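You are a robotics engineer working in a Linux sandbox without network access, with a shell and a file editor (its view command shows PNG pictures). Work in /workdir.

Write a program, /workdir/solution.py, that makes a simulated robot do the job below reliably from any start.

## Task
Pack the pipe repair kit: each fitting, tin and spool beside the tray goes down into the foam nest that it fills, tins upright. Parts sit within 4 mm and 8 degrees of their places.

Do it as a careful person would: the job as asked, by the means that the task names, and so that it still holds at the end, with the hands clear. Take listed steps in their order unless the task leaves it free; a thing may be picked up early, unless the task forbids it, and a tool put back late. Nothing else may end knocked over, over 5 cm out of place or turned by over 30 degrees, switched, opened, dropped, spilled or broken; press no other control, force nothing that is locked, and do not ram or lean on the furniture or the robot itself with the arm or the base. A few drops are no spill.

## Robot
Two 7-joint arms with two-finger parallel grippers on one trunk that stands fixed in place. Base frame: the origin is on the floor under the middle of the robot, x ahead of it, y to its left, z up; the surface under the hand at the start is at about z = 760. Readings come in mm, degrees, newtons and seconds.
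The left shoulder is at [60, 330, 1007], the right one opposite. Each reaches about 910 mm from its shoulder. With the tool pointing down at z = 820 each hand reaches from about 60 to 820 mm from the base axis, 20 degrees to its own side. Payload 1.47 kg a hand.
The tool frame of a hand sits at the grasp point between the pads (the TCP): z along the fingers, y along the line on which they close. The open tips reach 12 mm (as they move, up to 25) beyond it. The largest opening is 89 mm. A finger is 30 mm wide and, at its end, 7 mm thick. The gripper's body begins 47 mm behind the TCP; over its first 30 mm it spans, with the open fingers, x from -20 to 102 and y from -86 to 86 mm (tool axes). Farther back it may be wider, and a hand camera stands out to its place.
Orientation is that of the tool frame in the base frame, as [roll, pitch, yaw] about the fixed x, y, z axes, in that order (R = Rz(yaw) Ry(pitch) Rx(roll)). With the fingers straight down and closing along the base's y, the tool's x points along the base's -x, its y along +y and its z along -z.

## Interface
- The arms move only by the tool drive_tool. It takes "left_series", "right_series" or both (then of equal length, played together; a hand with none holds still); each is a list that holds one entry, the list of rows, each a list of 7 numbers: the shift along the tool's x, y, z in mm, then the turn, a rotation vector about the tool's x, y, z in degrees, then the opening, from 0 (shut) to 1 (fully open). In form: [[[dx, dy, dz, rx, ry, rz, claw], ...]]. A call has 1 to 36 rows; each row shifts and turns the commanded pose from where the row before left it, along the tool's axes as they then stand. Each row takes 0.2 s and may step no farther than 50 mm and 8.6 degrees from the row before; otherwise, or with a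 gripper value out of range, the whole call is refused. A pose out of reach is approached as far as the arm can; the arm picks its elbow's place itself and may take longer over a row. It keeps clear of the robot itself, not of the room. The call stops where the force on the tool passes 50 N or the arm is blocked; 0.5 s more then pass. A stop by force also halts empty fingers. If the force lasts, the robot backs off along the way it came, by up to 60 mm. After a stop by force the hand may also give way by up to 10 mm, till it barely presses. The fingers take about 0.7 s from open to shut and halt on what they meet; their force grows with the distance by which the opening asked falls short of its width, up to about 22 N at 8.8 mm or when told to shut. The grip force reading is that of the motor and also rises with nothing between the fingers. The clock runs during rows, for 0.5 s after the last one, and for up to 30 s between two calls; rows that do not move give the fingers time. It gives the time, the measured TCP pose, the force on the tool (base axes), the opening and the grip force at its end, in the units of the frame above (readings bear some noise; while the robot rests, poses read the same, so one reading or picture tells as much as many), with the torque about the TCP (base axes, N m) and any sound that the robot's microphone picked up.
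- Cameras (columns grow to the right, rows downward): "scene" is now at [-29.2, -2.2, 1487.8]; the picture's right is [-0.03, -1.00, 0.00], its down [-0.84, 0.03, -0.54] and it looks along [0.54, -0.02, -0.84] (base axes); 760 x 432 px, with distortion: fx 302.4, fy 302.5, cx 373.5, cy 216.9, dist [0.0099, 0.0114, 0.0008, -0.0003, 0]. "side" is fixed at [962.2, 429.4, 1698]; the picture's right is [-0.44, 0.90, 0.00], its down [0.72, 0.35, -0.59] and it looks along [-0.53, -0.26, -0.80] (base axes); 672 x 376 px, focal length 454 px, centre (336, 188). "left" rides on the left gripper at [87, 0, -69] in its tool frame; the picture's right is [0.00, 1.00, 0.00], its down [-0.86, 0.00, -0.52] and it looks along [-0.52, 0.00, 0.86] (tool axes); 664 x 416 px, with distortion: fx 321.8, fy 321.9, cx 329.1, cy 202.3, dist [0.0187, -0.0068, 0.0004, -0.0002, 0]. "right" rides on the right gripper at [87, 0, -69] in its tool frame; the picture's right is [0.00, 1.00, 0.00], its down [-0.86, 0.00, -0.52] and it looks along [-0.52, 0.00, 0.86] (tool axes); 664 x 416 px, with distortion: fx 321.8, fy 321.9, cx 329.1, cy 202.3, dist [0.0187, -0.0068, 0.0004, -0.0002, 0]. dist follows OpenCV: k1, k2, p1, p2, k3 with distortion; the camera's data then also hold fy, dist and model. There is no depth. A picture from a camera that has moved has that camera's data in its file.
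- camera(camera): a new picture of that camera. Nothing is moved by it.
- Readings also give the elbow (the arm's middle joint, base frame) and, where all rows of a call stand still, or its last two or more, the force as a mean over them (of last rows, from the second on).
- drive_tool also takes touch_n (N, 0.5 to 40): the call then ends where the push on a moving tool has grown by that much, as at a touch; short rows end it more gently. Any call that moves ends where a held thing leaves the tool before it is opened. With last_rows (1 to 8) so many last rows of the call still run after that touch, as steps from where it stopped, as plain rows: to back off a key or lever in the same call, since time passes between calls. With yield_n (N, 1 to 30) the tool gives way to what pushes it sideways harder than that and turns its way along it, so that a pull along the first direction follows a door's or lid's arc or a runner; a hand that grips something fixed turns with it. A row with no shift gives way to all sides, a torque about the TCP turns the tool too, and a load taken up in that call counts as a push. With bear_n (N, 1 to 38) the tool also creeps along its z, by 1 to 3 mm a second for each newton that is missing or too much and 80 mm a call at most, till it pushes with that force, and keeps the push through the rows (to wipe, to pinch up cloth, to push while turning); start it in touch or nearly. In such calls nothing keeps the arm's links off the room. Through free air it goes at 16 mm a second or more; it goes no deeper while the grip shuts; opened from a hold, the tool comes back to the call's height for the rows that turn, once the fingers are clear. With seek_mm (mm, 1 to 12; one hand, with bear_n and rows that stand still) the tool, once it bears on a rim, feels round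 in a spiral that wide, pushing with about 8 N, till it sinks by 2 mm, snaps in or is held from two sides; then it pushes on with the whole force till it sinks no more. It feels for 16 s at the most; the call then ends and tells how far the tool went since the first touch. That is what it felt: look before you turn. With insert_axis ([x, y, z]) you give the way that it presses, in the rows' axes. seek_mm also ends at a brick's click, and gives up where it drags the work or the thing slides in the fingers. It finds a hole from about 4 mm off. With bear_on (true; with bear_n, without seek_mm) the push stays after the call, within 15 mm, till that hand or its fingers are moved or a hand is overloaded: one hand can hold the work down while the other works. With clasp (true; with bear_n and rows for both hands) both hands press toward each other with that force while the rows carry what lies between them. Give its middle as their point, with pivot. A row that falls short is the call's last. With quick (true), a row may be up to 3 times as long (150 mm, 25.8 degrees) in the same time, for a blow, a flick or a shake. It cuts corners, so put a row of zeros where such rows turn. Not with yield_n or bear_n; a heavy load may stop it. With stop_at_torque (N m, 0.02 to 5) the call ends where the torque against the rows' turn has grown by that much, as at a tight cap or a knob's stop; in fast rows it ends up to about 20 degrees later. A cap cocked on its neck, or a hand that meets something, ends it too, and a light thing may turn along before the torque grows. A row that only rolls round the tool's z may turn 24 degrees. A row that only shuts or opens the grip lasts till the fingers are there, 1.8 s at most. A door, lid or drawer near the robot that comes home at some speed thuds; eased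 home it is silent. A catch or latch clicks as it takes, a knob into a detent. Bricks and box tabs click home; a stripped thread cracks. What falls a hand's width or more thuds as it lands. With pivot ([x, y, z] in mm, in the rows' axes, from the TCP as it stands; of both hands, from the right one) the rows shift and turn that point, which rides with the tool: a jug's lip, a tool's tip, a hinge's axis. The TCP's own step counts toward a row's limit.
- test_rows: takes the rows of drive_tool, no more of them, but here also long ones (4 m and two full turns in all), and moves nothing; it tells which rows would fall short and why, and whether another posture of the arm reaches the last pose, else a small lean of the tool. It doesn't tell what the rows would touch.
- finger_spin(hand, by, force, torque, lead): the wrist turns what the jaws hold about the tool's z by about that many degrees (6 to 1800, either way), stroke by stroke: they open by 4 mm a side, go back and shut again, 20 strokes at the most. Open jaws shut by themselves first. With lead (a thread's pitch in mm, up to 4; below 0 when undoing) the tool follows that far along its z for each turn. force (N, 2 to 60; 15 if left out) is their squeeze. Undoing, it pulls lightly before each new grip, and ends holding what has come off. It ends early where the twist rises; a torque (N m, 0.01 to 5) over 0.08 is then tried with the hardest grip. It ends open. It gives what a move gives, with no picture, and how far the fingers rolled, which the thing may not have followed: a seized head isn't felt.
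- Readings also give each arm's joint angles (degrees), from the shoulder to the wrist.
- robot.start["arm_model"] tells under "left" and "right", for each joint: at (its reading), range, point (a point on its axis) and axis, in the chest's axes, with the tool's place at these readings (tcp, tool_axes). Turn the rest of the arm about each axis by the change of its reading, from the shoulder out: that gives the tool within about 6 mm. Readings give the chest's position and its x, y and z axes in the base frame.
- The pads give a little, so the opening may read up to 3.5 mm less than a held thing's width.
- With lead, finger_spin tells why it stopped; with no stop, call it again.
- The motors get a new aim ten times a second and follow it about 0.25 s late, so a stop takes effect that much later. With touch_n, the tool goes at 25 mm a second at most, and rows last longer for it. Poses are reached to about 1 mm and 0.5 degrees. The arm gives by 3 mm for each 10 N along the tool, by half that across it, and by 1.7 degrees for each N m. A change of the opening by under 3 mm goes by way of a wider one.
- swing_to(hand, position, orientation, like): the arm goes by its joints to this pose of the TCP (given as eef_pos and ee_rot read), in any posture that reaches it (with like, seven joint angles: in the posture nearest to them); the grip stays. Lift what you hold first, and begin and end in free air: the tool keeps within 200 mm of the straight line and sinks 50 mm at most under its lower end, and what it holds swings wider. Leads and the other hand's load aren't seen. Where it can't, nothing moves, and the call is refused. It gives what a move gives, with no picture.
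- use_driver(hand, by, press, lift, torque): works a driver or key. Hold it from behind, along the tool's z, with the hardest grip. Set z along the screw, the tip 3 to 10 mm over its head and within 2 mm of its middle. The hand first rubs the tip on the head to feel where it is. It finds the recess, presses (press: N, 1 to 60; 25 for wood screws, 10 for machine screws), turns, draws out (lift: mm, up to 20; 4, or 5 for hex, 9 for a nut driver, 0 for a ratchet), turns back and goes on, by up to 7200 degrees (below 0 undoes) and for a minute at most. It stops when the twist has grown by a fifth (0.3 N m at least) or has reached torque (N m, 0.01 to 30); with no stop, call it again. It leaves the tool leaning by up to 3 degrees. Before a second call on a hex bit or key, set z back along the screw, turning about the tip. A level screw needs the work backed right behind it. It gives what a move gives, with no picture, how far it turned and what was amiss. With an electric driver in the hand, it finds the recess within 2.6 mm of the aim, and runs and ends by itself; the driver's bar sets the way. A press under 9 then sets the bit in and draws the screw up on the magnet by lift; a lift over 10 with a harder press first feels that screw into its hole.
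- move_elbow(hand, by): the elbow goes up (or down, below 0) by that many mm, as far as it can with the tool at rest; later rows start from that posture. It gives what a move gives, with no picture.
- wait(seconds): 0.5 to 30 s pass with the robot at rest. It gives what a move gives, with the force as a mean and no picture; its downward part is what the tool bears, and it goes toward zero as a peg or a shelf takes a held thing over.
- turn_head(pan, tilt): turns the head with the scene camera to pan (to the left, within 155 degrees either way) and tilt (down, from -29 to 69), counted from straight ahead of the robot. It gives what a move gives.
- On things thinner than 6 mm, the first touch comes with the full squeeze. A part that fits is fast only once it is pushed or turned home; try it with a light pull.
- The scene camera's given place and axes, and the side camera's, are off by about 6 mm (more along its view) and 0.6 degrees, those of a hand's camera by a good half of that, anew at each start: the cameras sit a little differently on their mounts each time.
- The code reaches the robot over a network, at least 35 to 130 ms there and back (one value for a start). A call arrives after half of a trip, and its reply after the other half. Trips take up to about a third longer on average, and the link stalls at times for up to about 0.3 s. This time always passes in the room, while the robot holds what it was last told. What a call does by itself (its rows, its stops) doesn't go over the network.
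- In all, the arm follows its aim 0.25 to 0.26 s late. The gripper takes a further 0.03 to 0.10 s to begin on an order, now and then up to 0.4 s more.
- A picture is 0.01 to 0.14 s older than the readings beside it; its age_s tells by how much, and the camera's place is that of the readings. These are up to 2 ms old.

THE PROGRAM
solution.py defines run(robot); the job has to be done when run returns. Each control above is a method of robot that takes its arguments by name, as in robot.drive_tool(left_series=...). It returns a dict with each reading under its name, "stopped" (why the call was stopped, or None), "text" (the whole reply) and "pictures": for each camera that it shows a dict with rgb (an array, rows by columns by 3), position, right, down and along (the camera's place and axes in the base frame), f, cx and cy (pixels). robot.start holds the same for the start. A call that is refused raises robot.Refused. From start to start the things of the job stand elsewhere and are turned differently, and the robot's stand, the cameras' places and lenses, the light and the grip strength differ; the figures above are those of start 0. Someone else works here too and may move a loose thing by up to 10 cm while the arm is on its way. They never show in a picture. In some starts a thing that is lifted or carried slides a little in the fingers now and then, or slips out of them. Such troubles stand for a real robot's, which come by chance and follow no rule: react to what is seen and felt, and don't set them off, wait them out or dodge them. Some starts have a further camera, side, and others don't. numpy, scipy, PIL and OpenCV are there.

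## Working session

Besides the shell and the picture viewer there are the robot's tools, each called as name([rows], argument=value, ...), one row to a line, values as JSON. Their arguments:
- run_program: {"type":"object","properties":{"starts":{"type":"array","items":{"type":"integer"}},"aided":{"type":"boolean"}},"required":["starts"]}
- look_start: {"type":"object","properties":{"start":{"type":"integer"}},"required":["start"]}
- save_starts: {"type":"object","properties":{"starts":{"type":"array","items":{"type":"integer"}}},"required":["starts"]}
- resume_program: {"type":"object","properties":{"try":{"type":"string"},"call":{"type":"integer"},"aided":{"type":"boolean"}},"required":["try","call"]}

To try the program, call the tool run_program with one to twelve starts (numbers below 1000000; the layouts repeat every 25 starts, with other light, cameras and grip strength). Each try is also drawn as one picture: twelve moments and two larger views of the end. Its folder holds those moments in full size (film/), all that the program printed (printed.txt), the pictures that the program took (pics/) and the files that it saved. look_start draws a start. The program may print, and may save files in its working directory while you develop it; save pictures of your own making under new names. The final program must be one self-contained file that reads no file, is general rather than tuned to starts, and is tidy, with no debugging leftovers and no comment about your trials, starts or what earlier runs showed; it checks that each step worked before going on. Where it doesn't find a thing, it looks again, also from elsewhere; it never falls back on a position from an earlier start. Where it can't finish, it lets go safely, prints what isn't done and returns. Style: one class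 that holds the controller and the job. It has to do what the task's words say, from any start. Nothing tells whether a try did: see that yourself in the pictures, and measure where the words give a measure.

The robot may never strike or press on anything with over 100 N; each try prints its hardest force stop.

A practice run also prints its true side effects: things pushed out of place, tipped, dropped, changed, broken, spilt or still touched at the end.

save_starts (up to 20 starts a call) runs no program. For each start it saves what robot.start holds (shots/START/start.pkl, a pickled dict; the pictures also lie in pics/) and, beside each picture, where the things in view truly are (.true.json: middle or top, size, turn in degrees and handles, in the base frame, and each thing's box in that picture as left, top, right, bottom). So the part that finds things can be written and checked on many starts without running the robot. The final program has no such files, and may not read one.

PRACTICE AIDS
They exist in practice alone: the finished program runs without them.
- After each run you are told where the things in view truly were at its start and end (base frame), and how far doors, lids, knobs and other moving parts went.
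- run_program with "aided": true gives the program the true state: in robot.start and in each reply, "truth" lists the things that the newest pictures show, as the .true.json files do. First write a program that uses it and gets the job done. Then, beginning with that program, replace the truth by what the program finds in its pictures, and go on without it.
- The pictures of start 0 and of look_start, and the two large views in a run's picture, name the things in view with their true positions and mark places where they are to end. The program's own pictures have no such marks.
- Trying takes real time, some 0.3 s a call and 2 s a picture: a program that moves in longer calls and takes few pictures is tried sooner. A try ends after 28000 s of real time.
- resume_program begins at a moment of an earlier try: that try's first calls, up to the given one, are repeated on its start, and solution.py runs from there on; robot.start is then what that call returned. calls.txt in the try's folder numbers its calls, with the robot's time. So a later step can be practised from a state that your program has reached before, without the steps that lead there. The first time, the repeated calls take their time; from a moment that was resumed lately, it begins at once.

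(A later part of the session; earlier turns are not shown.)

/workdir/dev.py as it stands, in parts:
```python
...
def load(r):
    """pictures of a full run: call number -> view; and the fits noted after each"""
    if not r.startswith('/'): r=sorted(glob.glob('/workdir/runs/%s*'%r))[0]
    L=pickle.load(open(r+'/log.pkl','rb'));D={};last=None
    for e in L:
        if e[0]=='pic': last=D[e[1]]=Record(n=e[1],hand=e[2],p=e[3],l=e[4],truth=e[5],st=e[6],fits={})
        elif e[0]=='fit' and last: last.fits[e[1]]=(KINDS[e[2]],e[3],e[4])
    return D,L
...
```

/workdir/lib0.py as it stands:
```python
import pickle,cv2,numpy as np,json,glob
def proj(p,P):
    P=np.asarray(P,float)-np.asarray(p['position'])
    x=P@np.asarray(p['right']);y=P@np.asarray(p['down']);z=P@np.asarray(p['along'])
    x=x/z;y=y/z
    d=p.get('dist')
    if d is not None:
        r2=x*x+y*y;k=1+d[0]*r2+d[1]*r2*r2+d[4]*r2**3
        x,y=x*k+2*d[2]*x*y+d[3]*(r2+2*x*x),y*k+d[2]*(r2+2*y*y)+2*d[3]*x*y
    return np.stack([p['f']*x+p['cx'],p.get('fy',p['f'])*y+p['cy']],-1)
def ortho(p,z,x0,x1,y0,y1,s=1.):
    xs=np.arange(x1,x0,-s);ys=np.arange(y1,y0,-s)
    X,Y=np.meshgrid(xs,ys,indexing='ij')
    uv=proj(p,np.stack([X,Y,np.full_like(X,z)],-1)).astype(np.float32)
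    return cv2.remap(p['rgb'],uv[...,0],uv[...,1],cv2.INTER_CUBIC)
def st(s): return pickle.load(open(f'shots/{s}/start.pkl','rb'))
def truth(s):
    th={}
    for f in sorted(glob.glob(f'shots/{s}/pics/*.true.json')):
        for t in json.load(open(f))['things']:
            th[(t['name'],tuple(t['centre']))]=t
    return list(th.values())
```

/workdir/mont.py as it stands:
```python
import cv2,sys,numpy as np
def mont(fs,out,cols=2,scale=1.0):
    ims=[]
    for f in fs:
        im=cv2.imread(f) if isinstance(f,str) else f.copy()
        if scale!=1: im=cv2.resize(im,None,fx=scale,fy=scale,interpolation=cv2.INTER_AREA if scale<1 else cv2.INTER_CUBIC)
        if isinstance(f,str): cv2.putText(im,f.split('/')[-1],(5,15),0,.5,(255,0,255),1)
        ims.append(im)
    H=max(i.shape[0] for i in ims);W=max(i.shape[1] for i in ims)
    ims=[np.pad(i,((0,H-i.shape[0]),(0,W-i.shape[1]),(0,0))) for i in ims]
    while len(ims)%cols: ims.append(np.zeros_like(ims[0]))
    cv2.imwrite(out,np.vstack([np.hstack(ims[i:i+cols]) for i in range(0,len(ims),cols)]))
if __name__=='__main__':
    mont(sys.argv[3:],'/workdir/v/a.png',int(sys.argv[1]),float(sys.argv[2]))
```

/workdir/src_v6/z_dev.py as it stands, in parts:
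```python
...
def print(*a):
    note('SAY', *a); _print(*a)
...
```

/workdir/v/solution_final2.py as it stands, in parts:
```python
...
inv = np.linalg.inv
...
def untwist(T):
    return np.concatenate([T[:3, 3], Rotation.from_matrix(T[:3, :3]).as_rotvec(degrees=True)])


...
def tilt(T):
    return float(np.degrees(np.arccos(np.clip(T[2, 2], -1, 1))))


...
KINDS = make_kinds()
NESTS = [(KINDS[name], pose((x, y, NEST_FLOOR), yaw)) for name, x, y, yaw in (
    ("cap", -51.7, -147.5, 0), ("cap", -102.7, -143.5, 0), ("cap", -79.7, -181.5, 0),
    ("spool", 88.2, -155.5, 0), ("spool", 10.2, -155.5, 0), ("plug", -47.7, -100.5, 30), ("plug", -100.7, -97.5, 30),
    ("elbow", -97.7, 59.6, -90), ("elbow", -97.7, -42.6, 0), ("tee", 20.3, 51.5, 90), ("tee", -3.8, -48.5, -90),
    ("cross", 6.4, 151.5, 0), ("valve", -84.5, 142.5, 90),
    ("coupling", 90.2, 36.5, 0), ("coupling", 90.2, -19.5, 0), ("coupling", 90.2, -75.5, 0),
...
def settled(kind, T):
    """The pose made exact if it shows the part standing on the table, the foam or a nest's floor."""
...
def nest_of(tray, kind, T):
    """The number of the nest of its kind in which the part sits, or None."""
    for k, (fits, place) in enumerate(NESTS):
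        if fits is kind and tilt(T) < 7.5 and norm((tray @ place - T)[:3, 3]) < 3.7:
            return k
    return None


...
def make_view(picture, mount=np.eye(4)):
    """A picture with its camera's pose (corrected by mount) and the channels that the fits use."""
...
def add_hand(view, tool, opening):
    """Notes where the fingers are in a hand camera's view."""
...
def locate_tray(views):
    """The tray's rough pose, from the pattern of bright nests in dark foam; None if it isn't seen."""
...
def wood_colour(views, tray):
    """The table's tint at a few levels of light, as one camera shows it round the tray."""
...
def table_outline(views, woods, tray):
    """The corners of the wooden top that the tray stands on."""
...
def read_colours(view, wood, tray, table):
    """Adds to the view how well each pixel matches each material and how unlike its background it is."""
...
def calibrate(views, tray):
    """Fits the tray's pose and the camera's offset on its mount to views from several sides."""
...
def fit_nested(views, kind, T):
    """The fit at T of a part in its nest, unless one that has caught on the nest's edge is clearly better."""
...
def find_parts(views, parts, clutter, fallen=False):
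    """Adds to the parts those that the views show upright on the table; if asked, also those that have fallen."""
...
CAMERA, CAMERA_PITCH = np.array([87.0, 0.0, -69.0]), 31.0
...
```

run_program(starts=[123,226,230,234,238,241,245,502,507,511,517,524])

```text
start 123: the program ran to its end; ended at 673 s after 378 calls; force stops 0; side effects: none; picture: runs/027_start123/film.png
truly, at the start (base frame, mm): cement tin middle [576.0, -246.0, 796.0], turned -159.0 degrees; primer tin middle [615.0, 497.0, 792.0], turned 38.0 degrees; slip coupling middle [650.0, 301.0, 787.0], turned -13.0 degrees; slip coupling middle [600.0, -336.0, 787.0], turned -165.0 degrees; slip coupling middle [573.0, -138.0, 787.0], turned 158.0 degrees; thread tape spool middle [542.0, 407.0, 771.0], turned -116.0 degrees; thread tape spool middle [345.0, -338.0, 771.0], turned -105.0 degrees; slip cross middle [456.0, -186.0, 777.0], turned 153.0 degrees; slip tee middle [411.0, 397.0, 777.0], turned 7.0 degrees; slip tee middle [502.0, -381.0, 777.0], turned -5.0 degrees; red-handled valve middle [263.0, -214.0, 790.0], turned -101.0 degrees; slip elbow middle [353.0, 481.0, 777.0], turned 74.0 degrees; slip elbow middle [261.0, 434.0, 777.0], turned -158.0 degrees; brass hex plug middle [280.0, 4.0, 775.0], turned 72.0 degrees; brass hex plug middle [281.0, 522.0, 775.0], turned -105.0 degrees; pipe end cap middle [302.0, 329.0, 773.0], turned 78.0 degrees
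truly, at the end (base frame, mm): cement tin middle [562.0, 284.0, 804.0], turned -112.0 degrees; primer tin middle [562.0, 215.0, 800.0], turned 3.0 degrees; slip coupling middle [563.0, 157.0, 795.0], turned -31.0 degrees; slip coupling middle [561.0, 101.0, 795.0], turned -122.0 degrees; slip coupling middle [561.0, 46.0, 795.0], turned -173.0 degrees; thread tape spool middle [558.0, -35.0, 779.0], turned -162.0 degrees; thread tape spool middle [481.0, -36.0, 779.0], turned -64.0 degrees; slip cross middle [478.0, 271.0, 785.0], turned 180.0 degrees; slip tee middle [479.0, 72.0, 785.0], turned -90.0 degrees; slip tee middle [480.0, 173.0, 785.0], turned 90.0 degrees; red-handled valve middle [386.0, 264.0, 798.0], turned -90.0 degrees; slip elbow middle [384.0, 87.0, 785.0], turned 0.0 degrees; slip elbow middle [385.0, 169.0, 785.0], turned -89.0 degrees; brass hex plug middle [371.0, 24.0, 783.0], turned 91.0 degrees; brass hex plug middle [422.0, 19.0, 783.0], turned 150.0 degrees; pipe end cap middle [367.0, -23.0, 781.0], turned 45.0 degrees
the fingers did not close on the cap
the cap is not seen in its place
the cap is not seen in its place
the fingers did not close on the cap
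all parts are in their nests

start 226: the program ran to its end; ended at 500 s after 289 calls; force stops 0; side effects: none; picture: runs/027_start226/film.png
truly, at the start (base frame, mm): cement tin middle [667.0, -285.0, 796.0], turned 127.0 degrees; primer tin middle [571.0, 444.0, 792.0], turned -3.0 degrees; slip coupling middle [326.0, 429.0, 787.0], turned 168.0 degrees; slip coupling middle [660.0, -178.0, 787.0], turned 126.0 degrees; slip coupling middle [575.0, -283.0, 787.0], turned 70.0 degrees; thread tape spool middle [449.0, 416.0, 771.0], turned -132.0 degrees; thread tape spool middle [413.0, -341.0, 771.0], turned 79.0 degrees; slip cross middle [476.0, -242.0, 777.0], turned -86.0 degrees; slip tee middle [279.0, 257.0, 777.0], turned 81.0 degrees; slip tee middle [363.0, -218.0, 777.0], turned -174.0 degrees; red-handled valve middle [264.0, -308.0, 790.0], turned 25.0 degrees; slip elbow middle [665.0, 145.0, 777.0], turned 11.0 degrees; slip elbow middle [307.0, 363.0, 777.0], turned -3.0 degrees; brass hex plug middle [528.0, 349.0, 775.0], turned 166.0 degrees; brass hex plug middle [662.0, 320.0, 775.0], turned 148.0 degrees; pipe end cap middle [284.0, 135.0, 773.0], turned -37.0 degrees
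truly, at the end (base frame, mm): cement tin middle [562.0, 233.0, 804.0], turned 179.0 degrees; primer tin middle [562.0, 165.0, 800.0], turned -33.0 degrees; slip coupling middle [562.0, 106.0, 795.0], turned 106.0 degrees; slip coupling middle [562.0, -6.0, 795.0], turned 138.0 degrees; slip coupling middle [562.0, 51.0, 795.0], turned 95.0 degrees; thread tape spool middle [560.0, -85.0, 779.0], turned -180.0 degrees; thread tape spool middle [481.0, -86.0, 779.0], turned 111.0 degrees; slip cross middle [476.0, 222.0, 785.0], turned -90.0 degrees; slip tee middle [481.0, 123.0, 785.0], turned 90.0 degrees; slip tee middle [477.0, 22.0, 785.0], turned -90.0 degrees; red-handled valve middle [387.0, 213.0, 798.0], turned 90.0 degrees; slip elbow middle [384.0, 40.0, 785.0], turned 0.0 degrees; slip elbow middle [385.0, 118.0, 785.0], turned -90.0 degrees; brass hex plug middle [371.0, -28.0, 783.0], turned 90.0 degrees; brass hex plug middle [424.0, -30.0, 783.0], turned 89.0 degrees; pipe end cap middle [419.0, -76.0, 781.0], turned -52.0 degrees
all parts are in their nests

start 230: the program ran to its end; ended at 617 s after 333 calls; force stops 0; side effects: none; picture: runs/027_start230/film.png
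truly, at the start (base frame, mm): cement tin middle [516.0, -257.0, 796.0], turned -162.0 degrees; primer tin middle [560.0, 430.0, 792.0], turned 178.0 degrees; slip coupling middle [664.0, 167.0, 787.0], turned -53.0 degrees; slip coupling middle [620.0, -183.0, 787.0], turned 83.0 degrees; slip coupling middle [509.0, -333.0, 787.0], turned -179.0 degrees; thread tape spool middle [569.0, 530.0, 771.0], turned 161.0 degrees; thread tape spool middle [392.0, -370.0, 771.0], turned 151.0 degrees; slip cross middle [503.0, -153.0, 777.0], turned -73.0 degrees; slip tee middle [388.0, 461.0, 777.0], turned 127.0 degrees; slip tee middle [271.0, -21.0, 777.0], turned -124.0 degrees; red-handled valve middle [291.0, -294.0, 790.0], turned 57.0 degrees; slip elbow middle [277.0, 535.0, 777.0], turned 61.0 degrees; slip elbow middle [263.0, 282.0, 777.0], turned -177.0 degrees; brass hex plug middle [492.0, 433.0, 775.0], turned -73.0 degrees; brass hex plug middle [649.0, 392.0, 775.0], turned 129.0 degrees; pipe end cap middle [279.0, 464.0, 773.0], turned -30.0 degrees
truly, at the end (base frame, mm): cement tin middle [560.0, 282.0, 804.0], turned -103.0 degrees; primer tin middle [562.0, 216.0, 800.0], turned 158.0 degrees; slip coupling middle [561.0, 157.0, 795.0], turned -41.0 degrees; slip coupling middle [562.0, 45.0, 795.0], turned 106.0 degrees; slip coupling middle [562.0, 102.0, 795.0], turned -127.0 degrees; thread tape spool middle [560.0, -35.0, 779.0], turned 97.0 degrees; thread tape spool middle [482.0, -36.0, 779.0], turned -159.0 degrees; slip cross middle [477.0, 273.0, 785.0], turned -90.0 degrees; slip tee middle [479.0, 171.0, 785.0], turned 90.0 degrees; slip tee middle [479.0, 73.0, 785.0], turned -90.0 degrees; red-handled valve middle [386.0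, 263.0, 798.0], turned 90.0 degrees; slip elbow middle [385.0, 88.0, 785.0], turned 0.0 degrees; slip elbow middle [383.0, 168.0, 785.0], turned -91.0 degrees; brass hex plug middle [371.0, 22.0, 783.0], turned -150.0 degrees; brass hex plug middle [424.0, 19.0, 783.0], turned 90.0 degrees; pipe end cap middle [419.0, -27.0, 781.0], turned -56.0 degrees
the fingers did not close on the cap
all parts are in their nests

start 234: the program ran to its end; ended at 509 s after 292 calls; force stops 0; side effects: none; picture: runs/027_start234/film.png
truly, at the start (base frame, mm): cement tin middle [661.0, -229.0, 796.0], turned -11.0 degrees; primer tin middle [541.0, 453.0, 792.0], turned -144.0 degrees; slip coupling middle [457.0, 476.0, 787.0], turned 113.0 degrees; slip coupling middle [565.0, -189.0, 787.0], turned 111.0 degrees; slip coupling middle [664.0, 0.0, 787.0], turned 0.0 degrees; thread tape spool middle [386.0, 507.0, 771.0], turned -179.0 degrees; thread tape spool middle [273.0, -319.0, 771.0], turned 76.0 degrees; slip cross middle [485.0, -221.0, 777.0], turned -171.0 degrees; slip tee middle [430.0, 383.0, 777.0], turned 170.0 degrees; slip tee middle [372.0, -199.0, 777.0], turned -76.0 degrees; red-handled valve middle [270.0, 36.0, 790.0], turned 118.0 degrees; slip elbow middle [277.0, 513.0, 777.0], turned -160.0 degrees; slip elbow middle [318.0, 386.0, 777.0], turned 34.0 degrees; brass hex plug middle [278.0, 179.0, 775.0], turned 83.0 degrees; brass hex plug middle [515.0, 377.0, 775.0], turned -145.0 degrees; pipe end cap middle [246.0, 271.0, 773.0], turned 165.0 degrees
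truly, at the end (base frame, mm): cement tin middle [561.0, 282.0, 804.0], turned 44.0 degrees; primer tin middle [562.0, 217.0, 800.0], turned -170.0 degrees; slip coupling middle [562.0, 158.0, 795.0], turned 74.0 degrees; slip coupling middle [561.0, 100.0, 795.0], turned 146.0 degrees; slip coupling middle [561.0, 45.0, 795.0], turned -5.0 degrees; thread tape spool middle [560.0, -34.0, 779.0], turned 120.0 degrees; thread tape spool middle [482.0, -35.0, 779.0], turned 105.0 degrees; slip cross middle [478.0, 272.0, 785.0], turned -90.0 degrees; slip tee middle [479.0, 172.0, 785.0], turned 90.0 degrees; slip tee middle [479.0, 73.0, 785.0], turned -90.0 degrees; red-handled valve middle [387.0, 264.0, 798.0], turned 90.0 degrees; slip elbow middle [384.0, 170.0, 785.0], turned -90.0 degrees; slip elbow middle [385.0, 89.0, 785.0], turned 0.0 degrees; brass hex plug middle [370.0, 24.0, 783.0], turned 89.0 degrees; brass hex plug middle [424.0, 20.0, 783.0], turned 149.0 degrees; pipe end cap middle [419.0, -27.0, 781.0], turned 133.0 degrees
all parts are in their nests

start 238: the program ran to its end; ended at 525 s after 292 calls; force stops 0; side effects: none; picture: runs/027_start238/film.png
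truly, at the start (base frame, mm): cement tin middle [548.0, -394.0, 796.0], turned -68.0 degrees; primer tin middle [644.0, 446.0, 792.0], turned -101.0 degrees; slip coupling middle [559.0, 327.0, 787.0], turned 3.0 degrees; slip coupling middle [573.0, -289.0, 787.0], turned 15.0 degrees; slip coupling middle [665.0, -6.0, 787.0], turned 54.0 degrees; thread tape spool middle [491.0, 456.0, 771.0], turned 11.0 degrees; thread tape spool middle [475.0, -241.0, 771.0], turned -141.0 degrees; slip cross middle [344.0, -361.0, 777.0], turned 62.0 degrees; slip tee middle [384.0, 349.0, 777.0], turned 67.0 degrees; slip tee middle [288.0, -221.0, 777.0], turned -156.0 degrees; red-handled valve middle [582.0, -212.0, 790.0], turned 32.0 degrees; slip elbow middle [372.0, 472.0, 777.0], turned 169.0 degrees; slip elbow middle [280.0, 150.0, 777.0], turned -100.0 degrees; brass hex plug middle [619.0, 359.0, 775.0], turned 76.0 degrees; brass hex plug middle [669.0, 157.0, 775.0], turned -6.0 degrees; pipe end cap middle [295.0, 305.0, 773.0], turned 173.0 degrees
truly, at the end (base frame, mm): cement tin middle [561.0, 232.0, 804.0], turned -8.0 degrees; primer tin middle [562.0, 165.0, 800.0], turned -111.0 degrees; slip coupling middle [562.0, 107.0, 795.0], turned -28.0 degrees; slip coupling middle [561.0, 50.0, 795.0], turned 43.0 degrees; slip coupling middle [562.0, -6.0, 795.0], turned 48.0 degrees; thread tape spool middle [560.0, -84.0, 779.0], turned -42.0 degrees; thread tape spool middle [482.0, -86.0, 779.0], turned -124.0 degrees; slip cross middle [477.0, 222.0, 785.0], turned 91.0 degrees; slip tee middle [479.0, 123.0, 785.0], turned 90.0 degrees; slip tee middle [479.0, 23.0, 785.0], turned -90.0 degrees; red-handled valve middle [387.0, 213.0, 798.0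], turned 90.0 degrees; slip elbow middle [385.0, 38.0, 785.0], turned 0.0 degrees; slip elbow middle [385.0, 120.0, 785.0], turned -90.0 degrees; brass hex plug middle [371.0, -26.0, 783.0], turned 30.0 degrees; brass hex plug middle [424.0, -30.0, 783.0], turned -30.0 degrees; pipe end cap middle [419.0, -76.0, 781.0], turned 148.0 degrees
all parts are in their nests

start 241: the program ran to its end; ended at 499 s after 292 calls; force stops 0; side effects: none; picture: runs/027_start241/film.png
truly, at the start (base frame, mm): cement tin middle [583.0, -437.0, 796.0], turned 155.0 degrees; primer tin middle [634.0, 368.0, 792.0], turned -113.0 degrees; slip coupling middle [549.0, 265.0, 787.0], turned -119.0 degrees; slip coupling middle [669.0, -141.0, 787.0], turned 153.0 degrees; slip coupling middle [647.0, 25.0, 787.0], turned -4.0 degrees; thread tape spool middle [385.0, 349.0, 771.0], turned -81.0 degrees; thread tape spool middle [407.0, -526.0, 771.0], turned 25.0 degrees; slip cross middle [540.0, -323.0, 777.0], turned -68.0 degrees; slip tee middle [288.0, 249.0, 777.0], turned 175.0 degrees; slip tee middle [374.0, -311.0, 777.0], turned -29.0 degrees; red-handled valve middle [269.0, -224.0, 790.0], turned 127.0 degrees; slip elbow middle [465.0, 257.0, 777.0], turned -6.0 degrees; slip elbow middle [393.0, 233.0, 777.0], turned 90.0 degrees; brass hex plug middle [281.0, 108.0, 775.0], turned -63.0 degrees; brass hex plug middle [271.0, 369.0, 775.0], turned -106.0 degrees; pipe end cap middle [277.0, 40.0, 773.0], turned -21.0 degrees
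truly, at the end (base frame, mm): cement tin middle [561.0, 134.0, 804.0], turned -138.0 degrees; primer tin middle [562.0, 67.0, 800.0], turned -152.0 degrees; slip coupling middle [562.0, -48.0, 795.0], turned -145.0 degrees; slip coupling middle [561.0, -106.0, 795.0], turned 161.0 degrees; slip coupling middle [561.0, 6.0, 795.0], turned 6.0 degrees; thread tape spool middle [560.0, -186.0, 779.0], turned -136.0 degrees; thread tape spool middle [481.0, -186.0, 779.0], turned 81.0 degrees; slip cross middle [478.0, 123.0, 785.0], turned 0.0 degrees; slip tee middle [479.0, 23.0, 785.0], turned 90.0 degrees; slip tee middle [479.0, -79.0, 785.0], turned -90.0 degrees; red-handled valve middle [386.0, 113.0, 798.0], turned 90.0 degrees; slip elbow middle [385.0, 18.0, 785.0], turned -90.0 degrees; slip elbow middle [385.0, -61.0, 785.0], turned 0.0 degrees; brass hex plug middle [370.0, -127.0, 783.0], turned -89.0 degrees; brass hex plug middle [424.0, -129.0, 783.0], turned -150.0 degrees; pipe end cap middle [419.0, -177.0, 781.0], turned -58.0 degrees
all parts are in their nests

start 245: the program ran to its end; ended at 549 s after 307 calls; force stops 0; side effects: none; picture: runs/027_start245/film.png
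truly, at the start (base frame, mm): cement tin middle [666.0, -321.0, 796.0], turned -97.0 degrees; primer tin middle [665.0, 270.0, 792.0], turned -30.0 degrees; slip coupling middle [667.0, 71.0, 787.0], turned -13.0 degrees; slip coupling middle [436.0, -503.0, 787.0], turned 68.0 degrees; slip coupling middle [662.0, -133.0, 787.0], turned -77.0 degrees; thread tape spool middle [500.0, 359.0, 771.0], turned 140.0 degrees; thread tape spool middle [325.0, -455.0, 771.0], turned -178.0 degrees; slip cross middle [557.0, -327.0, 777.0], turned -74.0 degrees; slip tee middle [270.0, 81.0, 777.0], turned 12.0 degrees; slip tee middle [433.0, -337.0, 777.0], turned 15.0 degrees; red-handled valve middle [271.0, -342.0, 790.0], turned -29.0 degrees; slip elbow middle [405.0, 238.0, 777.0], turned 177.0 degrees; slip elbow middle [342.0, 342.0, 777.0], turned 44.0 degrees; brass hex plug middle [265.0, 374.0, 775.0], turned -116.0 degrees; brass hex plug middle [501.0, 266.0, 775.0], turned -78.0 degrees; pipe end cap middle [278.0, -12.0, 773.0], turned 91.0 degrees
truly, at the end (base frame, mm): cement tin middle [561.0, 132.0, 804.0], turned -67.0 degrees; primer tin middle [562.0, 67.0, 800.0], turned -55.0 degrees; slip coupling middle [561.0, -49.0, 795.0], turned -21.0 degrees; slip coupling middle [562.0, 7.0, 795.0], turned 125.0 degrees; slip coupling middle [562.0, -104.0, 795.0], turned -65.0 degrees; thread tape spool middle [560.0, -184.0, 779.0], turned 77.0 degrees; thread tape spool middle [482.0, -186.0, 779.0], turned -138.0 degrees; slip cross middle [478.0, 123.0, 785.0], turned -90.0 degrees; slip tee middle [479.0, -78.0, 785.0], turned -90.0 degrees; slip tee middle [479.0, 22.0, 785.0], turned 91.0 degrees; red-handled valve middle [387.0, 112.0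, 798.0], turned 90.0 degrees; slip elbow middle [385.0, 18.0, 785.0], turned -89.0 degrees; slip elbow middle [385.0, -61.0, 785.0], turned 0.0 degrees; brass hex plug middle [424.0, -130.0, 783.0], turned -148.0 degrees; brass hex plug middle [371.0, -127.0, 783.0], turned -149.0 degrees; pipe end cap middle [420.0, -176.0, 781.0], turned 44.0 degrees
the fingers met something beside the tee
all parts are in their nests

start 502: the program ran to its end; ended at 514 s after 291 calls; force stops 0; side effects: none; picture: runs/027_start502/film.png
truly, at the start (base frame, mm): cement tin middle [502.0, -390.0, 796.0], turned -53.0 degrees; primer tin middle [630.0, 366.0, 792.0], turned -16.0 degrees; slip coupling middle [639.0, 254.0, 787.0], turned 11.0 degrees; slip coupling middle [604.0, -500.0, 787.0], turned -66.0 degrees; slip coupling middle [553.0, -285.0, 787.0], turned -79.0 degrees; thread tape spool middle [310.0, 361.0, 771.0], turned 118.0 degrees; thread tape spool middle [362.0, -442.0, 771.0], turned 132.0 degrees; slip cross middle [611.0, -376.0, 777.0], turned 39.0 degrees; slip tee middle [397.0, 251.0, 777.0], turned -34.0 degrees; slip tee middle [389.0, -340.0, 777.0], turned -151.0 degrees; red-handled valve middle [239.0, -326.0, 790.0], turned -116.0 degrees; slip elbow middle [670.0, 70.0, 777.0], turned 11.0 degrees; slip elbow middle [285.0, 239.0, 777.0], turned -105.0 degrees; brass hex plug middle [283.0, 91.0, 775.0], turned -157.0 degrees; brass hex plug middle [563.0, 259.0, 775.0], turned 117.0 degrees; pipe end cap middle [473.0, 248.0, 773.0], turned -89.0 degrees
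truly, at the end (base frame, mm): cement tin middle [561.0, 133.0, 804.0], turned 2.0 degrees; primer tin middle [561.0, 66.0, 800.0], turned -44.0 degrees; slip coupling middle [561.0, -49.0, 795.0], turned 1.0 degrees; slip coupling middle [562.0, 7.0, 795.0], turned -15.0 degrees; slip coupling middle [562.0, -105.0, 795.0], turned -48.0 degrees; thread tape spool middle [560.0, -185.0, 779.0], turned 64.0 degrees; thread tape spool middle [482.0, -186.0, 779.0], turned 180.0 degrees; slip cross middle [478.0, 122.0, 785.0], turned 90.0 degrees; slip tee middle [480.0, 22.0, 785.0], turned 90.0 degrees; slip tee middle [479.0, -77.0, 785.0], turned -90.0 degrees; red-handled valve middle [387.0, 113.0, 798.0], turned -90.0 degrees; slip elbow middle [385.0, -61.0, 785.0], turned 0.0 degrees; slip elbow middle [384.0, 20.0, 785.0], turned -88.0 degrees; brass hex plug middle [371.0, -127.0, 783.0], turned 153.0 degrees; brass hex plug middle [424.0, -129.0, 783.0], turned 90.0 degrees; pipe end cap middle [392.0, -212.0, 781.0], turned -142.0 degrees
all parts are in their nests

start 507: the program ran to its end; ended at 517 s after 294 calls; force stops 0; side effects: none; picture: runs/027_start507/film.png
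truly, at the start (base frame, mm): cement tin middle [575.0, -372.0, 796.0], turned 141.0 degrees; primer tin middle [479.0, 396.0, 792.0], turned -116.0 degrees; slip coupling middle [657.0, 93.0, 787.0], turned 114.0 degrees; slip coupling middle [590.0, -286.0, 787.0], turned 69.0 degrees; slip coupling middle [502.0, -365.0, 787.0], turned -111.0 degrees; thread tape spool middle [364.0, 415.0, 771.0], turned -66.0 degrees; thread tape spool middle [434.0, -474.0, 771.0], turned 14.0 degrees; slip cross middle [498.0, -248.0, 777.0], turned 109.0 degrees; slip tee middle [366.0, 318.0, 777.0], turned -84.0 degrees; slip tee middle [389.0, -265.0, 777.0], turned -15.0 degrees; red-handled valve middle [299.0, -341.0, 790.0], turned -94.0 degrees; slip elbow middle [500.0, 284.0, 777.0], turned -170.0 degrees; slip elbow middle [269.0, 321.0, 777.0], turned -19.0 degrees; brass hex plug middle [281.0, 146.0, 775.0], turned 173.0 degrees; brass hex plug middle [575.0, 333.0, 775.0], turned -69.0 degrees; pipe end cap middle [251.0, 228.0, 773.0], turned -175.0 degrees
truly, at the end (base frame, mm): cement tin middle [561.0, 183.0, 804.0], turned -153.0 degrees; primer tin middle [562.0, 115.0, 800.0], turned -138.0 degrees; slip coupling middle [562.0, 56.0, 795.0], turned 103.0 degrees; slip coupling middle [561.0, -55.0, 795.0], turned 89.0 degrees; slip coupling middle [562.0, 2.0, 795.0], turned -60.0 degrees; thread tape spool middle [559.0, -134.0, 779.0], turned -126.0 degrees; thread tape spool middle [482.0, -136.0, 779.0], turned 60.0 degrees; slip cross middle [478.0, 172.0, 785.0], turned -180.0 degrees; slip tee middle [479.0, -29.0, 785.0], turned -90.0 degrees; slip tee middle [481.0, 72.0, 785.0], turned 90.0 degrees; red-handled valve middle [387.0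, 163.0, 798.0], turned -90.0 degrees; slip elbow middle [385.0, -11.0, 785.0], turned 0.0 degrees; slip elbow middle [385.0, 70.0, 785.0], turned -90.0 degrees; brass hex plug middle [371.0, -77.0, 783.0], turned 148.0 degrees; brass hex plug middle [424.0, -81.0, 783.0], turned -149.0 degrees; pipe end cap middle [392.0, -161.0, 781.0], turned 143.0 degrees
all parts are in their nests

start 511: the program ran to its end; ended at 525 s after 297 calls; force stops 0; side effects: none; picture: runs/027_start511/film.png
truly, at the start (base frame, mm): cement tin middle [633.0, -445.0, 796.0], turned -137.0 degrees; primer tin middle [548.0, 247.0, 792.0], turned 128.0 degrees; slip coupling middle [647.0, 89.0, 787.0], turned 64.0 degrees; slip coupling middle [279.0, -497.0, 787.0], turned 10.0 degrees; slip coupling middle [638.0, -248.0, 787.0], turned -92.0 degrees; thread tape spool middle [552.0, 345.0, 771.0], turned -55.0 degrees; thread tape spool middle [521.0, -471.0, 771.0], turned -59.0 degrees; slip cross middle [497.0, -316.0, 777.0], turned -64.0 degrees; slip tee middle [312.0, 238.0, 777.0], turned -142.0 degrees; slip tee middle [382.0, -329.0, 777.0], turned 123.0 degrees; red-handled valve middle [290.0, -359.0, 790.0], turned -100.0 degrees; slip elbow middle [638.0, 235.0, 777.0], turned 27.0 degrees; slip elbow middle [365.0, 363.0, 777.0], turned 101.0 degrees; brass hex plug middle [254.0, 100.0, 775.0], turned 94.0 degrees; brass hex plug middle [265.0, 14.0, 775.0], turned 90.0 degrees; pipe end cap middle [287.0, -146.0, 773.0], turned 44.0 degrees
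truly, at the end (base frame, mm): cement tin middle [562.0, 133.0, 804.0], turned -91.0 degrees; primer tin middle [562.0, 67.0, 800.0], turned 100.0 degrees; slip coupling middle [562.0, -49.0, 795.0], turned 45.0 degrees; slip coupling middle [561.0, 7.0, 795.0], turned 85.0 degrees; slip coupling middle [562.0, -104.0, 795.0], turned -84.0 degrees; thread tape spool middle [559.0, -185.0, 779.0], turned -116.0 degrees; thread tape spool middle [481.0, -186.0, 779.0], turned -18.0 degrees; slip cross middle [478.0, 122.0, 785.0], turned 0.0 degrees; slip tee middle [478.0, -79.0, 785.0], turned -90.0 degrees; slip tee middle [479.0, 22.0, 785.0], turned 90.0 degrees; red-handled valve middle [387.0, 112.0, 798.0], turned -90.0 degrees; slip elbow middle [385.0, -60.0, 785.0], turned 0.0 degrees; slip elbow middle [384.0, 19.0, 785.0], turned -90.0 degrees; brass hex plug middle [424.0, -129.0, 783.0], turned 91.0 degrees; brass hex plug middle [371.0, -127.0, 783.0], turned 92.0 degrees; pipe end cap middle [368.0, -173.0, 781.0], turned 19.0 degrees
all parts are in their nests

start 517: the program ran to its end; ended at 535 s after 305 calls; force stops 0; side effects: none; picture: runs/027_start517/film.png
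truly, at the start (base frame, mm): cement tin middle [647.0, -248.0, 796.0], turned 121.0 degrees; primer tin middle [649.0, 466.0, 792.0], turned -61.0 degrees; slip coupling middle [644.0, 293.0, 787.0], turned 17.0 degrees; slip coupling middle [670.0, -155.0, 787.0], turned 46.0 degrees; slip coupling middle [569.0, -147.0, 787.0], turned 40.0 degrees; thread tape spool middle [528.0, 494.0, 771.0], turned -91.0 degrees; thread tape spool middle [280.0, -175.0, 771.0], turned 21.0 degrees; slip cross middle [485.0, -188.0, 777.0], turned -93.0 degrees; slip tee middle [392.0, 402.0, 777.0], turned -61.0 degrees; slip tee middle [454.0, -335.0, 777.0], turned 92.0 degrees; red-handled valve middle [399.0, -178.0, 790.0], turned -81.0 degrees; slip elbow middle [553.0, 391.0, 777.0], turned 166.0 degrees; slip elbow middle [291.0, 380.0, 777.0], turned -136.0 degrees; brass hex plug middle [295.0, 525.0, 775.0], turned -149.0 degrees; brass hex plug middle [353.0, 484.0, 775.0], turned 70.0 degrees; pipe end cap middle [274.0, 176.0, 773.0], turned 112.0 degrees
truly, at the end (base frame, mm): cement tin middle [561.0, 282.0, 804.0], turned 176.0 degrees; primer tin middle [562.0, 216.0, 800.0], turned -84.0 degrees; slip coupling middle [561.0, 158.0, 795.0], turned 7.0 degrees; slip coupling middle [561.0, 101.0, 795.0], turned 57.0 degrees; slip coupling middle [561.0, 46.0, 795.0], turned 50.0 degrees; thread tape spool middle [482.0, -35.0, 779.0], turned -153.0 degrees; thread tape spool middle [559.0, -36.0, 779.0], turned 32.0 degrees; slip cross middle [478.0, 272.0, 785.0], turned 0.0 degrees; slip tee middle [479.0, 72.0, 785.0], turned -90.0 degrees; slip tee middle [479.0, 173.0, 785.0], turned 90.0 degrees; red-handled valve middle [387.0, 263.0, 798.0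], turned -90.0 degrees; slip elbow middle [384.0, 89.0, 785.0], turned -2.0 degrees; slip elbow middle [385.0, 169.0, 785.0], turned -89.0 degrees; brass hex plug middle [424.0, 20.0, 783.0], turned 150.0 degrees; brass hex plug middle [370.0, 23.0, 783.0], turned -30.0 degrees; pipe end cap middle [419.0, -27.0, 781.0], turned 86.0 degrees
the fingers did not close on the spool
all parts are in their nests

start 524: the program ran to its end; ended at 527 s after 298 calls; force stops 0; side effects: none; picture: runs/027_start524/film.png
truly, at the start (base frame, mm): cement tin middle [529.0, -430.0, 796.0], turned -30.0 degrees; primer tin middle [662.0, 304.0, 792.0], turned 104.0 degrees; slip coupling middle [567.0, 255.0, 787.0], turned -174.0 degrees; slip coupling middle [361.0, -330.0, 787.0], turned 155.0 degrees; slip coupling middle [657.0, -252.0, 787.0], turned 7.0 degrees; thread tape spool middle [474.0, 348.0, 771.0], turned -28.0 degrees; thread tape spool middle [372.0, -408.0, 771.0], turned 32.0 degrees; slip cross middle [497.0, -318.0, 777.0], turned -102.0 degrees; slip tee middle [371.0, 293.0, 777.0], turned -27.0 degrees; slip tee middle [285.0, -283.0, 777.0], turned 82.0 degrees; red-handled valve middle [268.0, -411.0, 790.0], turned -31.0 degrees; slip elbow middle [485.0, 252.0, 777.0], turned -54.0 degrees; slip elbow middle [269.0, 292.0, 777.0], turned 92.0 degrees; brass hex plug middle [269.0, -108.0, 775.0], turned -80.0 degrees; brass hex plug middle [578.0, 324.0, 775.0], turned 4.0 degrees; pipe end cap middle [273.0, 98.0, 773.0], turned 162.0 degrees
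truly, at the end (base frame, mm): cement tin middle [561.0, 132.0, 804.0], turned 16.0 degrees; primer tin middle [560.0, 65.0, 800.0], turned 79.0 degrees; slip coupling middle [562.0, -49.0, 795.0], turned 161.0 degrees; slip coupling middle [563.0, 7.0, 795.0], turned 175.0 degrees; slip coupling middle [561.0, -105.0, 795.0], turned 33.0 degrees; thread tape spool middle [560.0, -186.0, 779.0], turned -90.0 degrees; thread tape spool middle [482.0, -186.0, 779.0], turned 62.0 degrees; slip cross middle [478.0, 121.0, 785.0], turned -90.0 degrees; slip tee middle [478.0, -79.0, 785.0], turned -89.0 degrees; slip tee middle [479.0, 23.0, 785.0], turned 90.0 degrees; red-handled valve middle [386.0, 113.0, 798.0], turned 90.0 degrees; slip elbow middle [384.0, 19.0, 785.0], turned -89.0 degrees; slip elbow middle [385.0, -62.0, 785.0], turned 0.0 degrees; brass hex plug middle [371.0, -127.0, 783.0], turned -89.0 degrees; brass hex plug middle [424.0, -130.0, 783.0], turned -29.0 degrees; pipe end cap middle [391.0, -212.0, 781.0], turned 124.0 degrees
all parts are in their nests
```

```bash
cd /workdir; python - <<'E'
import glob,cv2,re
from mont import mont
S=[123,226,230,234,238,241,245,502,507,511,517,524]
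def lab(f):
    im=cv2.imread(f)[:300,60:620].copy(); cv2.putText(im,f.split('/')[1][4:],(5,290),0,.7,(255,0,255),2); return im
mont([lab(sorted(glob.glob(f'runs/027_start{s}/pics/*.png'))[-2]) for s in S],'v/e1.png',3,0.85)
rows=[]
for s in S:
    c=[l.split() for l in open(f'runs/027_start{s}/calls.txt') if l[0].isdigit()]
    seq=''.join({'drive_tool':'d','camera':'C','swing_to':'S','turn_head':'h'}[x[3]] for x in c)
    pics=sorted(p for p in glob.glob(f'runs/027_start{s}/pics/*.png') if '/000_' not in p)
    for m in re.finditer('SCSCSC',seq):
        n=seq[:m.start()].count('C')
        if m.start()>35 and m.end()<len(seq)-3:
            print(s,c[m.start()][1],'s', [p.split('/')[-1] for p in pics[n-2:n+3]])
            for p in (pics[n-1],pics[n],pics[n+1]):
                im=cv2.imread(p); cv2.putText(im,f'{s} '+p.split('/')[-1],(5,30),0,.9,(255,0,255),2); rows.append(im)
mont(rows,'v/e2.png',3,0.55)
E
```

```text
123 69.1 s ['036_right.png', '039_right.png', '049_right.png', '052_right.png', '054_right.png']
123 246.7 s ['163_left.png', '168_left.png', '172_left.png', '174_left.png', '176_left.png']
123 303.6 s ['200_left.png', '205_left.png', '209_left.png', '211_left.png', '213_left.png']
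123 337.0 s ['213_left.png', '217_right.png', '225_right.png', '228_right.png', '230_right.png']
230 218.5 s ['136_left.png', '138_left.png', '147_left.png', '149_left.png', '151_left.png']
245 155.3 s ['101_right.png', '104_right.png', '112_right.png', '114_right.png', '117_right.png']
517 71.5 s ['036_right.png', '039_right.png', '049_right.png', '052_right.png', '054_right.png']
```

View /workdir/v/e1.png

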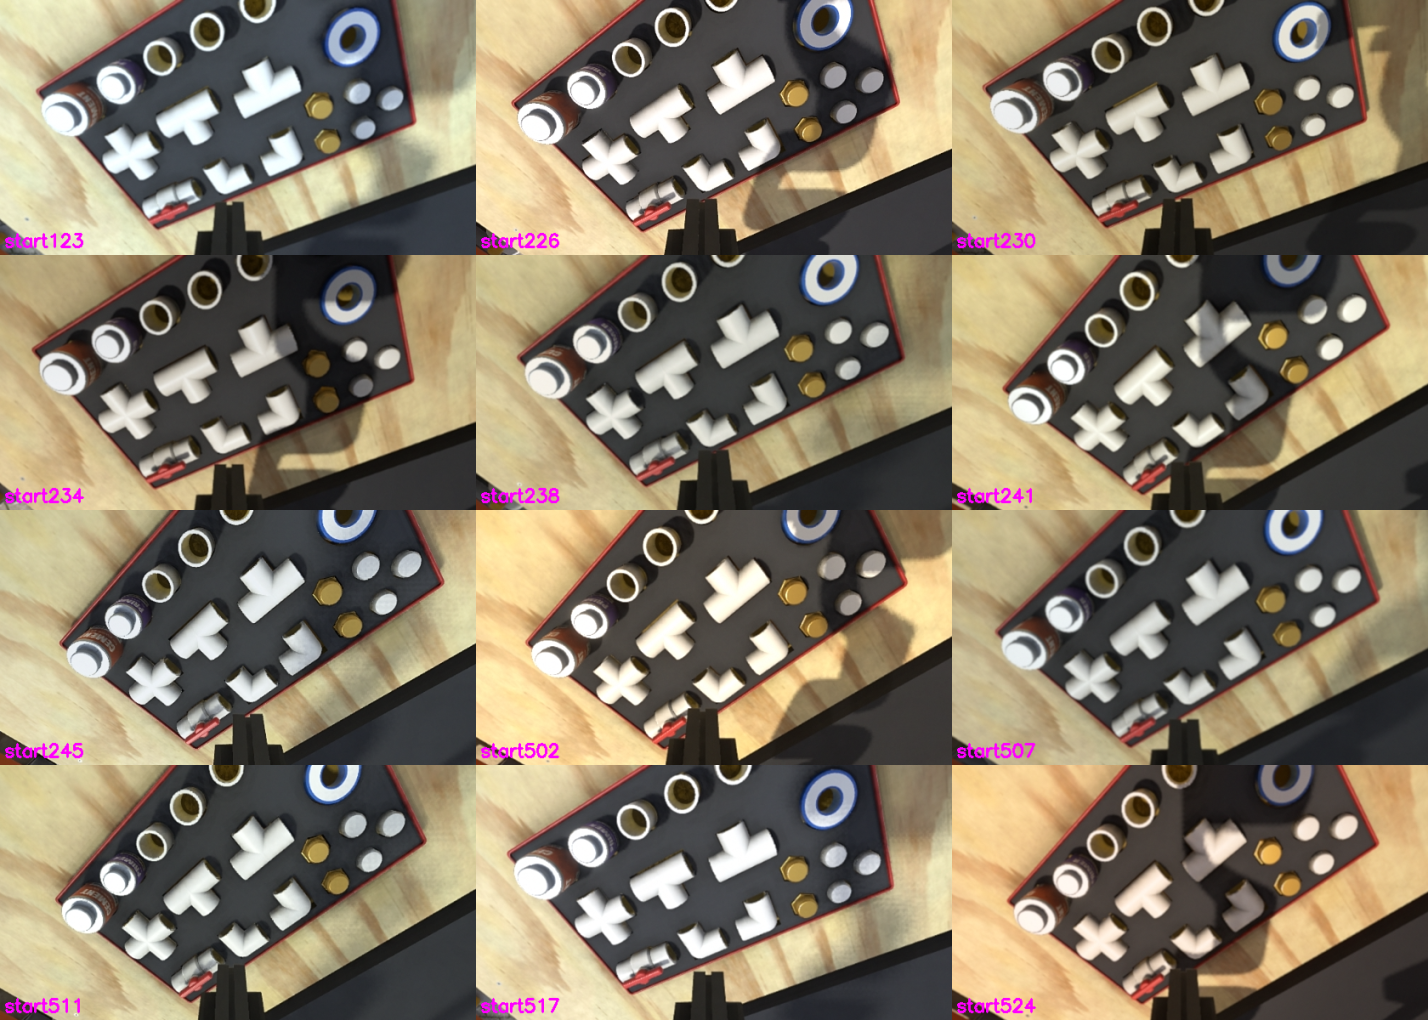

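View /workdir/v/e2.png

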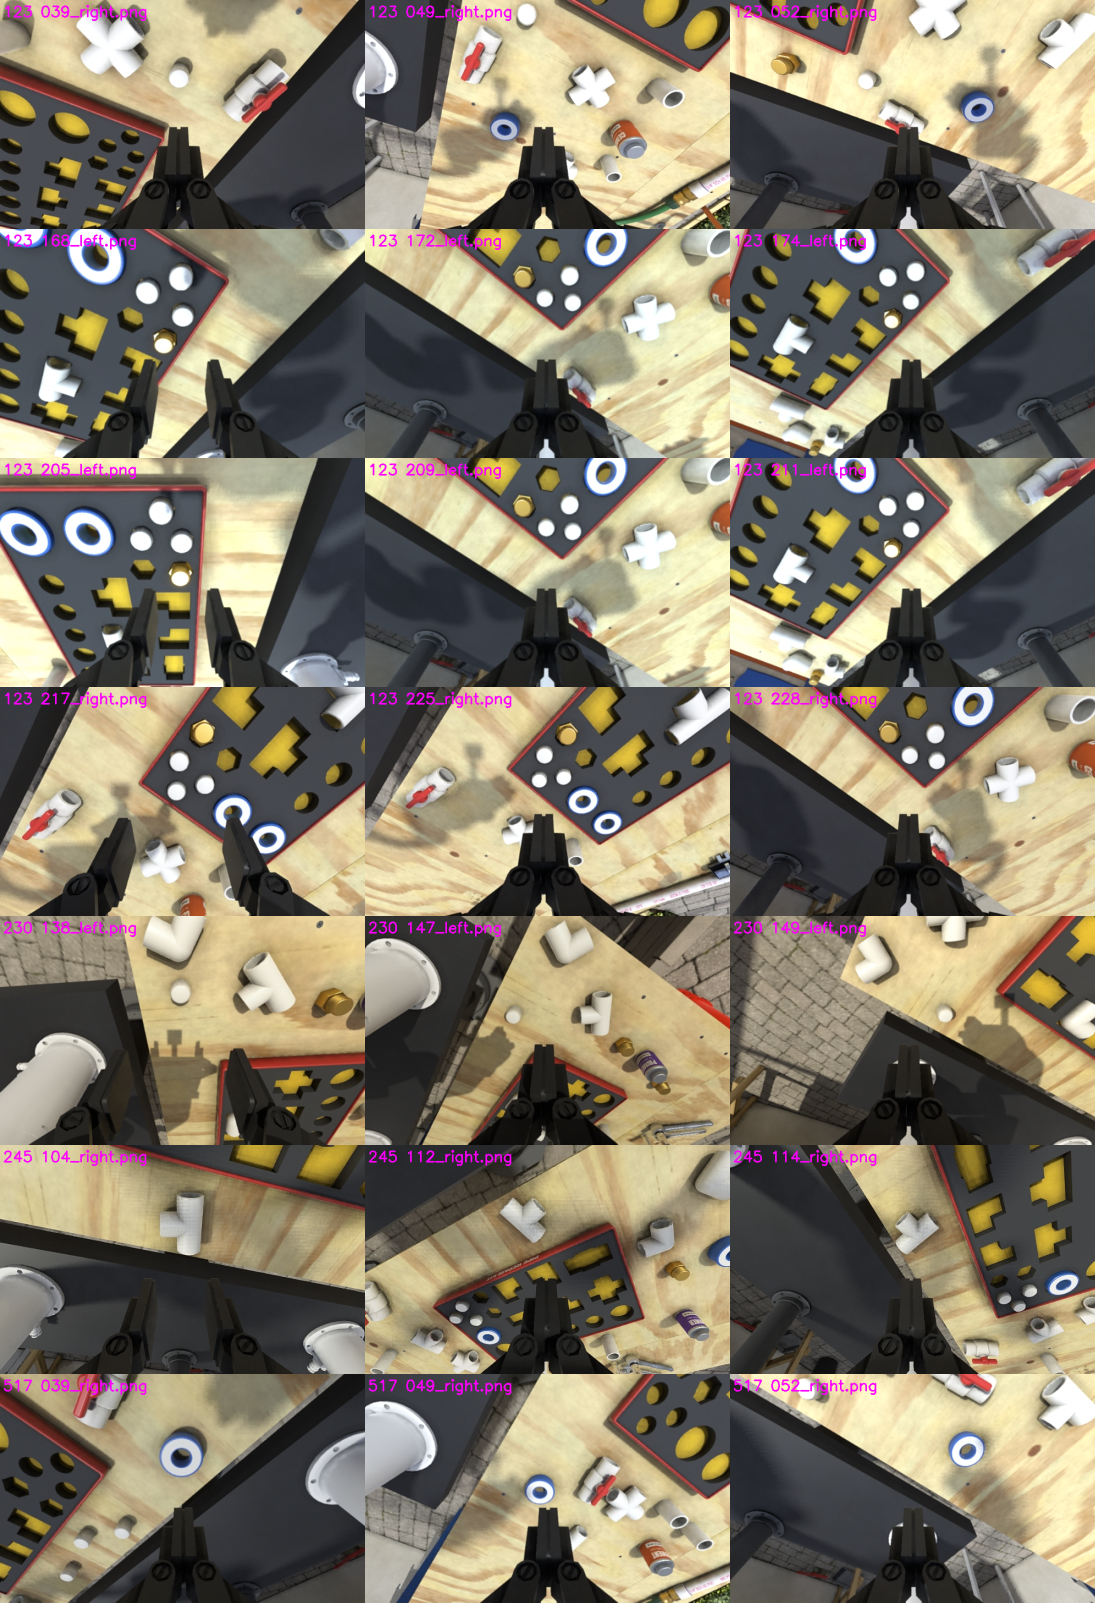

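```bash
cd /workdir; cat > t42.py <<'E'
from dev import *
import dev, json
CAM=np.eye(4); CAM[:3,0]=(0,1,0); CAM[:3,1]=(-np.cos(np.radians(31)),0,-np.sin(np.radians(31))); CAM[:3,2]=(-np.sin(np.radians(31)),0,np.cos(np.radians(31))); CAM[:3,3]=CAMERA
def pic(f,opening=0,mount=np.eye(4)):
    p=json.load(open(f[:-3]+'json')); p['rgb']=cv2.imread(f)[...,::-1]
    v=make_view(p,mount); v.hand='left' if 'left' in f else 'right'; v.rgb=p['rgb']; v.name=f.split('/')[-1]
    return add_hand(v,v.given@inv(CAM),opening)
def setup(run):
    fs=sorted(f for f in glob.glob(f'runs/{run}/pics/*.png') if '/000_' not in f); M={};W={};V=[]
    for h,ff in (('left',fs[:6]),('right',fs[6:12])):
        vs=[pic(f) for f in ff]; tray,M[h],_=calibrate(vs,locate_tray(vs)); W[h]=wood_colour(vs,tray); V+=vs
    table=table_outline(V,W,tray)
    def get(f,opening=0,parts=()):
        v=pic(f,opening,M['left' if 'left' in f else 'right']); v.parts=list(parts); read_colours(v,W[v.hand],tray,table); return v
    return fs,tray,get
if __name__=='__main__':
    dev.note=lambda tag,*a,**k: print('   ',tag,*[np.round(x,2) if not isinstance(x,str) else x for x in a]) if tag=='nested' else None
    fs,tray,get=setup('027_start123'); P='runs/027_start123/pics/'; K=KINDS['cap']
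    for ns,op in ((['168_left'],34),(['172_left','174_left','176_left'],0),(['205_left'],34),(['209_left','211_left','213_left'],0),(['225_right','228_right','230_right'],0)):
        vs=[get(P+n+'.png',op) for n in ns]; print(ns)
        for k in (1,):
            f=fit_nested(vs,K,tray@NESTS[k][1]); print('   ->',untwist(inv(tray@NESTS[k][1])@f.T),nest_of(tray,K,settled(K,f.T)))
        if len(vs)>1:
            parts=[Record(kind=kk,T=tray@T,nest=k) for k,(kk,T) in enumerate(NESTS) if k!=1]
            for v in vs: v.parts=parts
            find_parts(vs,parts,np.zeros((0,3)),True); q=parts[-1]
            print('   found',q.kind.name,untwist(inv(tray@NESTS[1][1])@q.T),round(tilt(q.T),1),getattr(q,'quality',0),getattr(q,'score',0),nest_of(tray,K,q.T))
E
python t42.py
```

```text
['168_left']
    nested cap 0.59 0.94 0.67 0.96 8.23 [ 0.02 -0.42  3.18] 964.45 1129.44
   -> [-1.7   1.84  4.    7.52  3.34 -0.38] None
['172_left', '174_left', '176_left']
    nested cap 0.59 0.97 0.58 0.94 7.75 [ 0.17  0.84 -0.02] 3063.22 3109.3
   -> [-1.16  1.03 -0.03  0.11  0.55 -0.09] 1
   found cap [-4.11  2.77  0.12  9.1   5.51 56.79] 10.2 0.9215976915185234 3116.2286614946233 None
['205_left']
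    nested cap 0.55 0.98 0.63 0.88 6.45 [-0.16 -1.49  4.07] 933.21 1060.06
   -> [-0.1  -0.53 -0.26  1.56 -0.3   0.01] 1
['209_left', '211_left', '213_left']
    nested cap 0.59 0.99 0.6 0.97 5.15 [-0.37 -0.03  0.15] 3115.98 3142.5
   -> [-0.22 -0.62  0.51  2.13  0.91 -0.06] 1
   found cap [ -1.82   1.87   0.67   8.63   7.6  -22.4 ] 11.4 0.927734681222023 3123.0587026071544 None
['225_right', '228_right', '230_right']
    nested cap 0.63 0.98 0.61 0.97 5.96 [-0.27 -0.65 -0.02] 3270.53 3231.7
   -> [-0.87  0.31 -0.11 -0.57 -1.16 -0.01] 1
   found cap [ -1.31   0.53  -0.04   0.03   0.01 170.63] 0.0 0.9675643524658064 3307.956740654161 1
```

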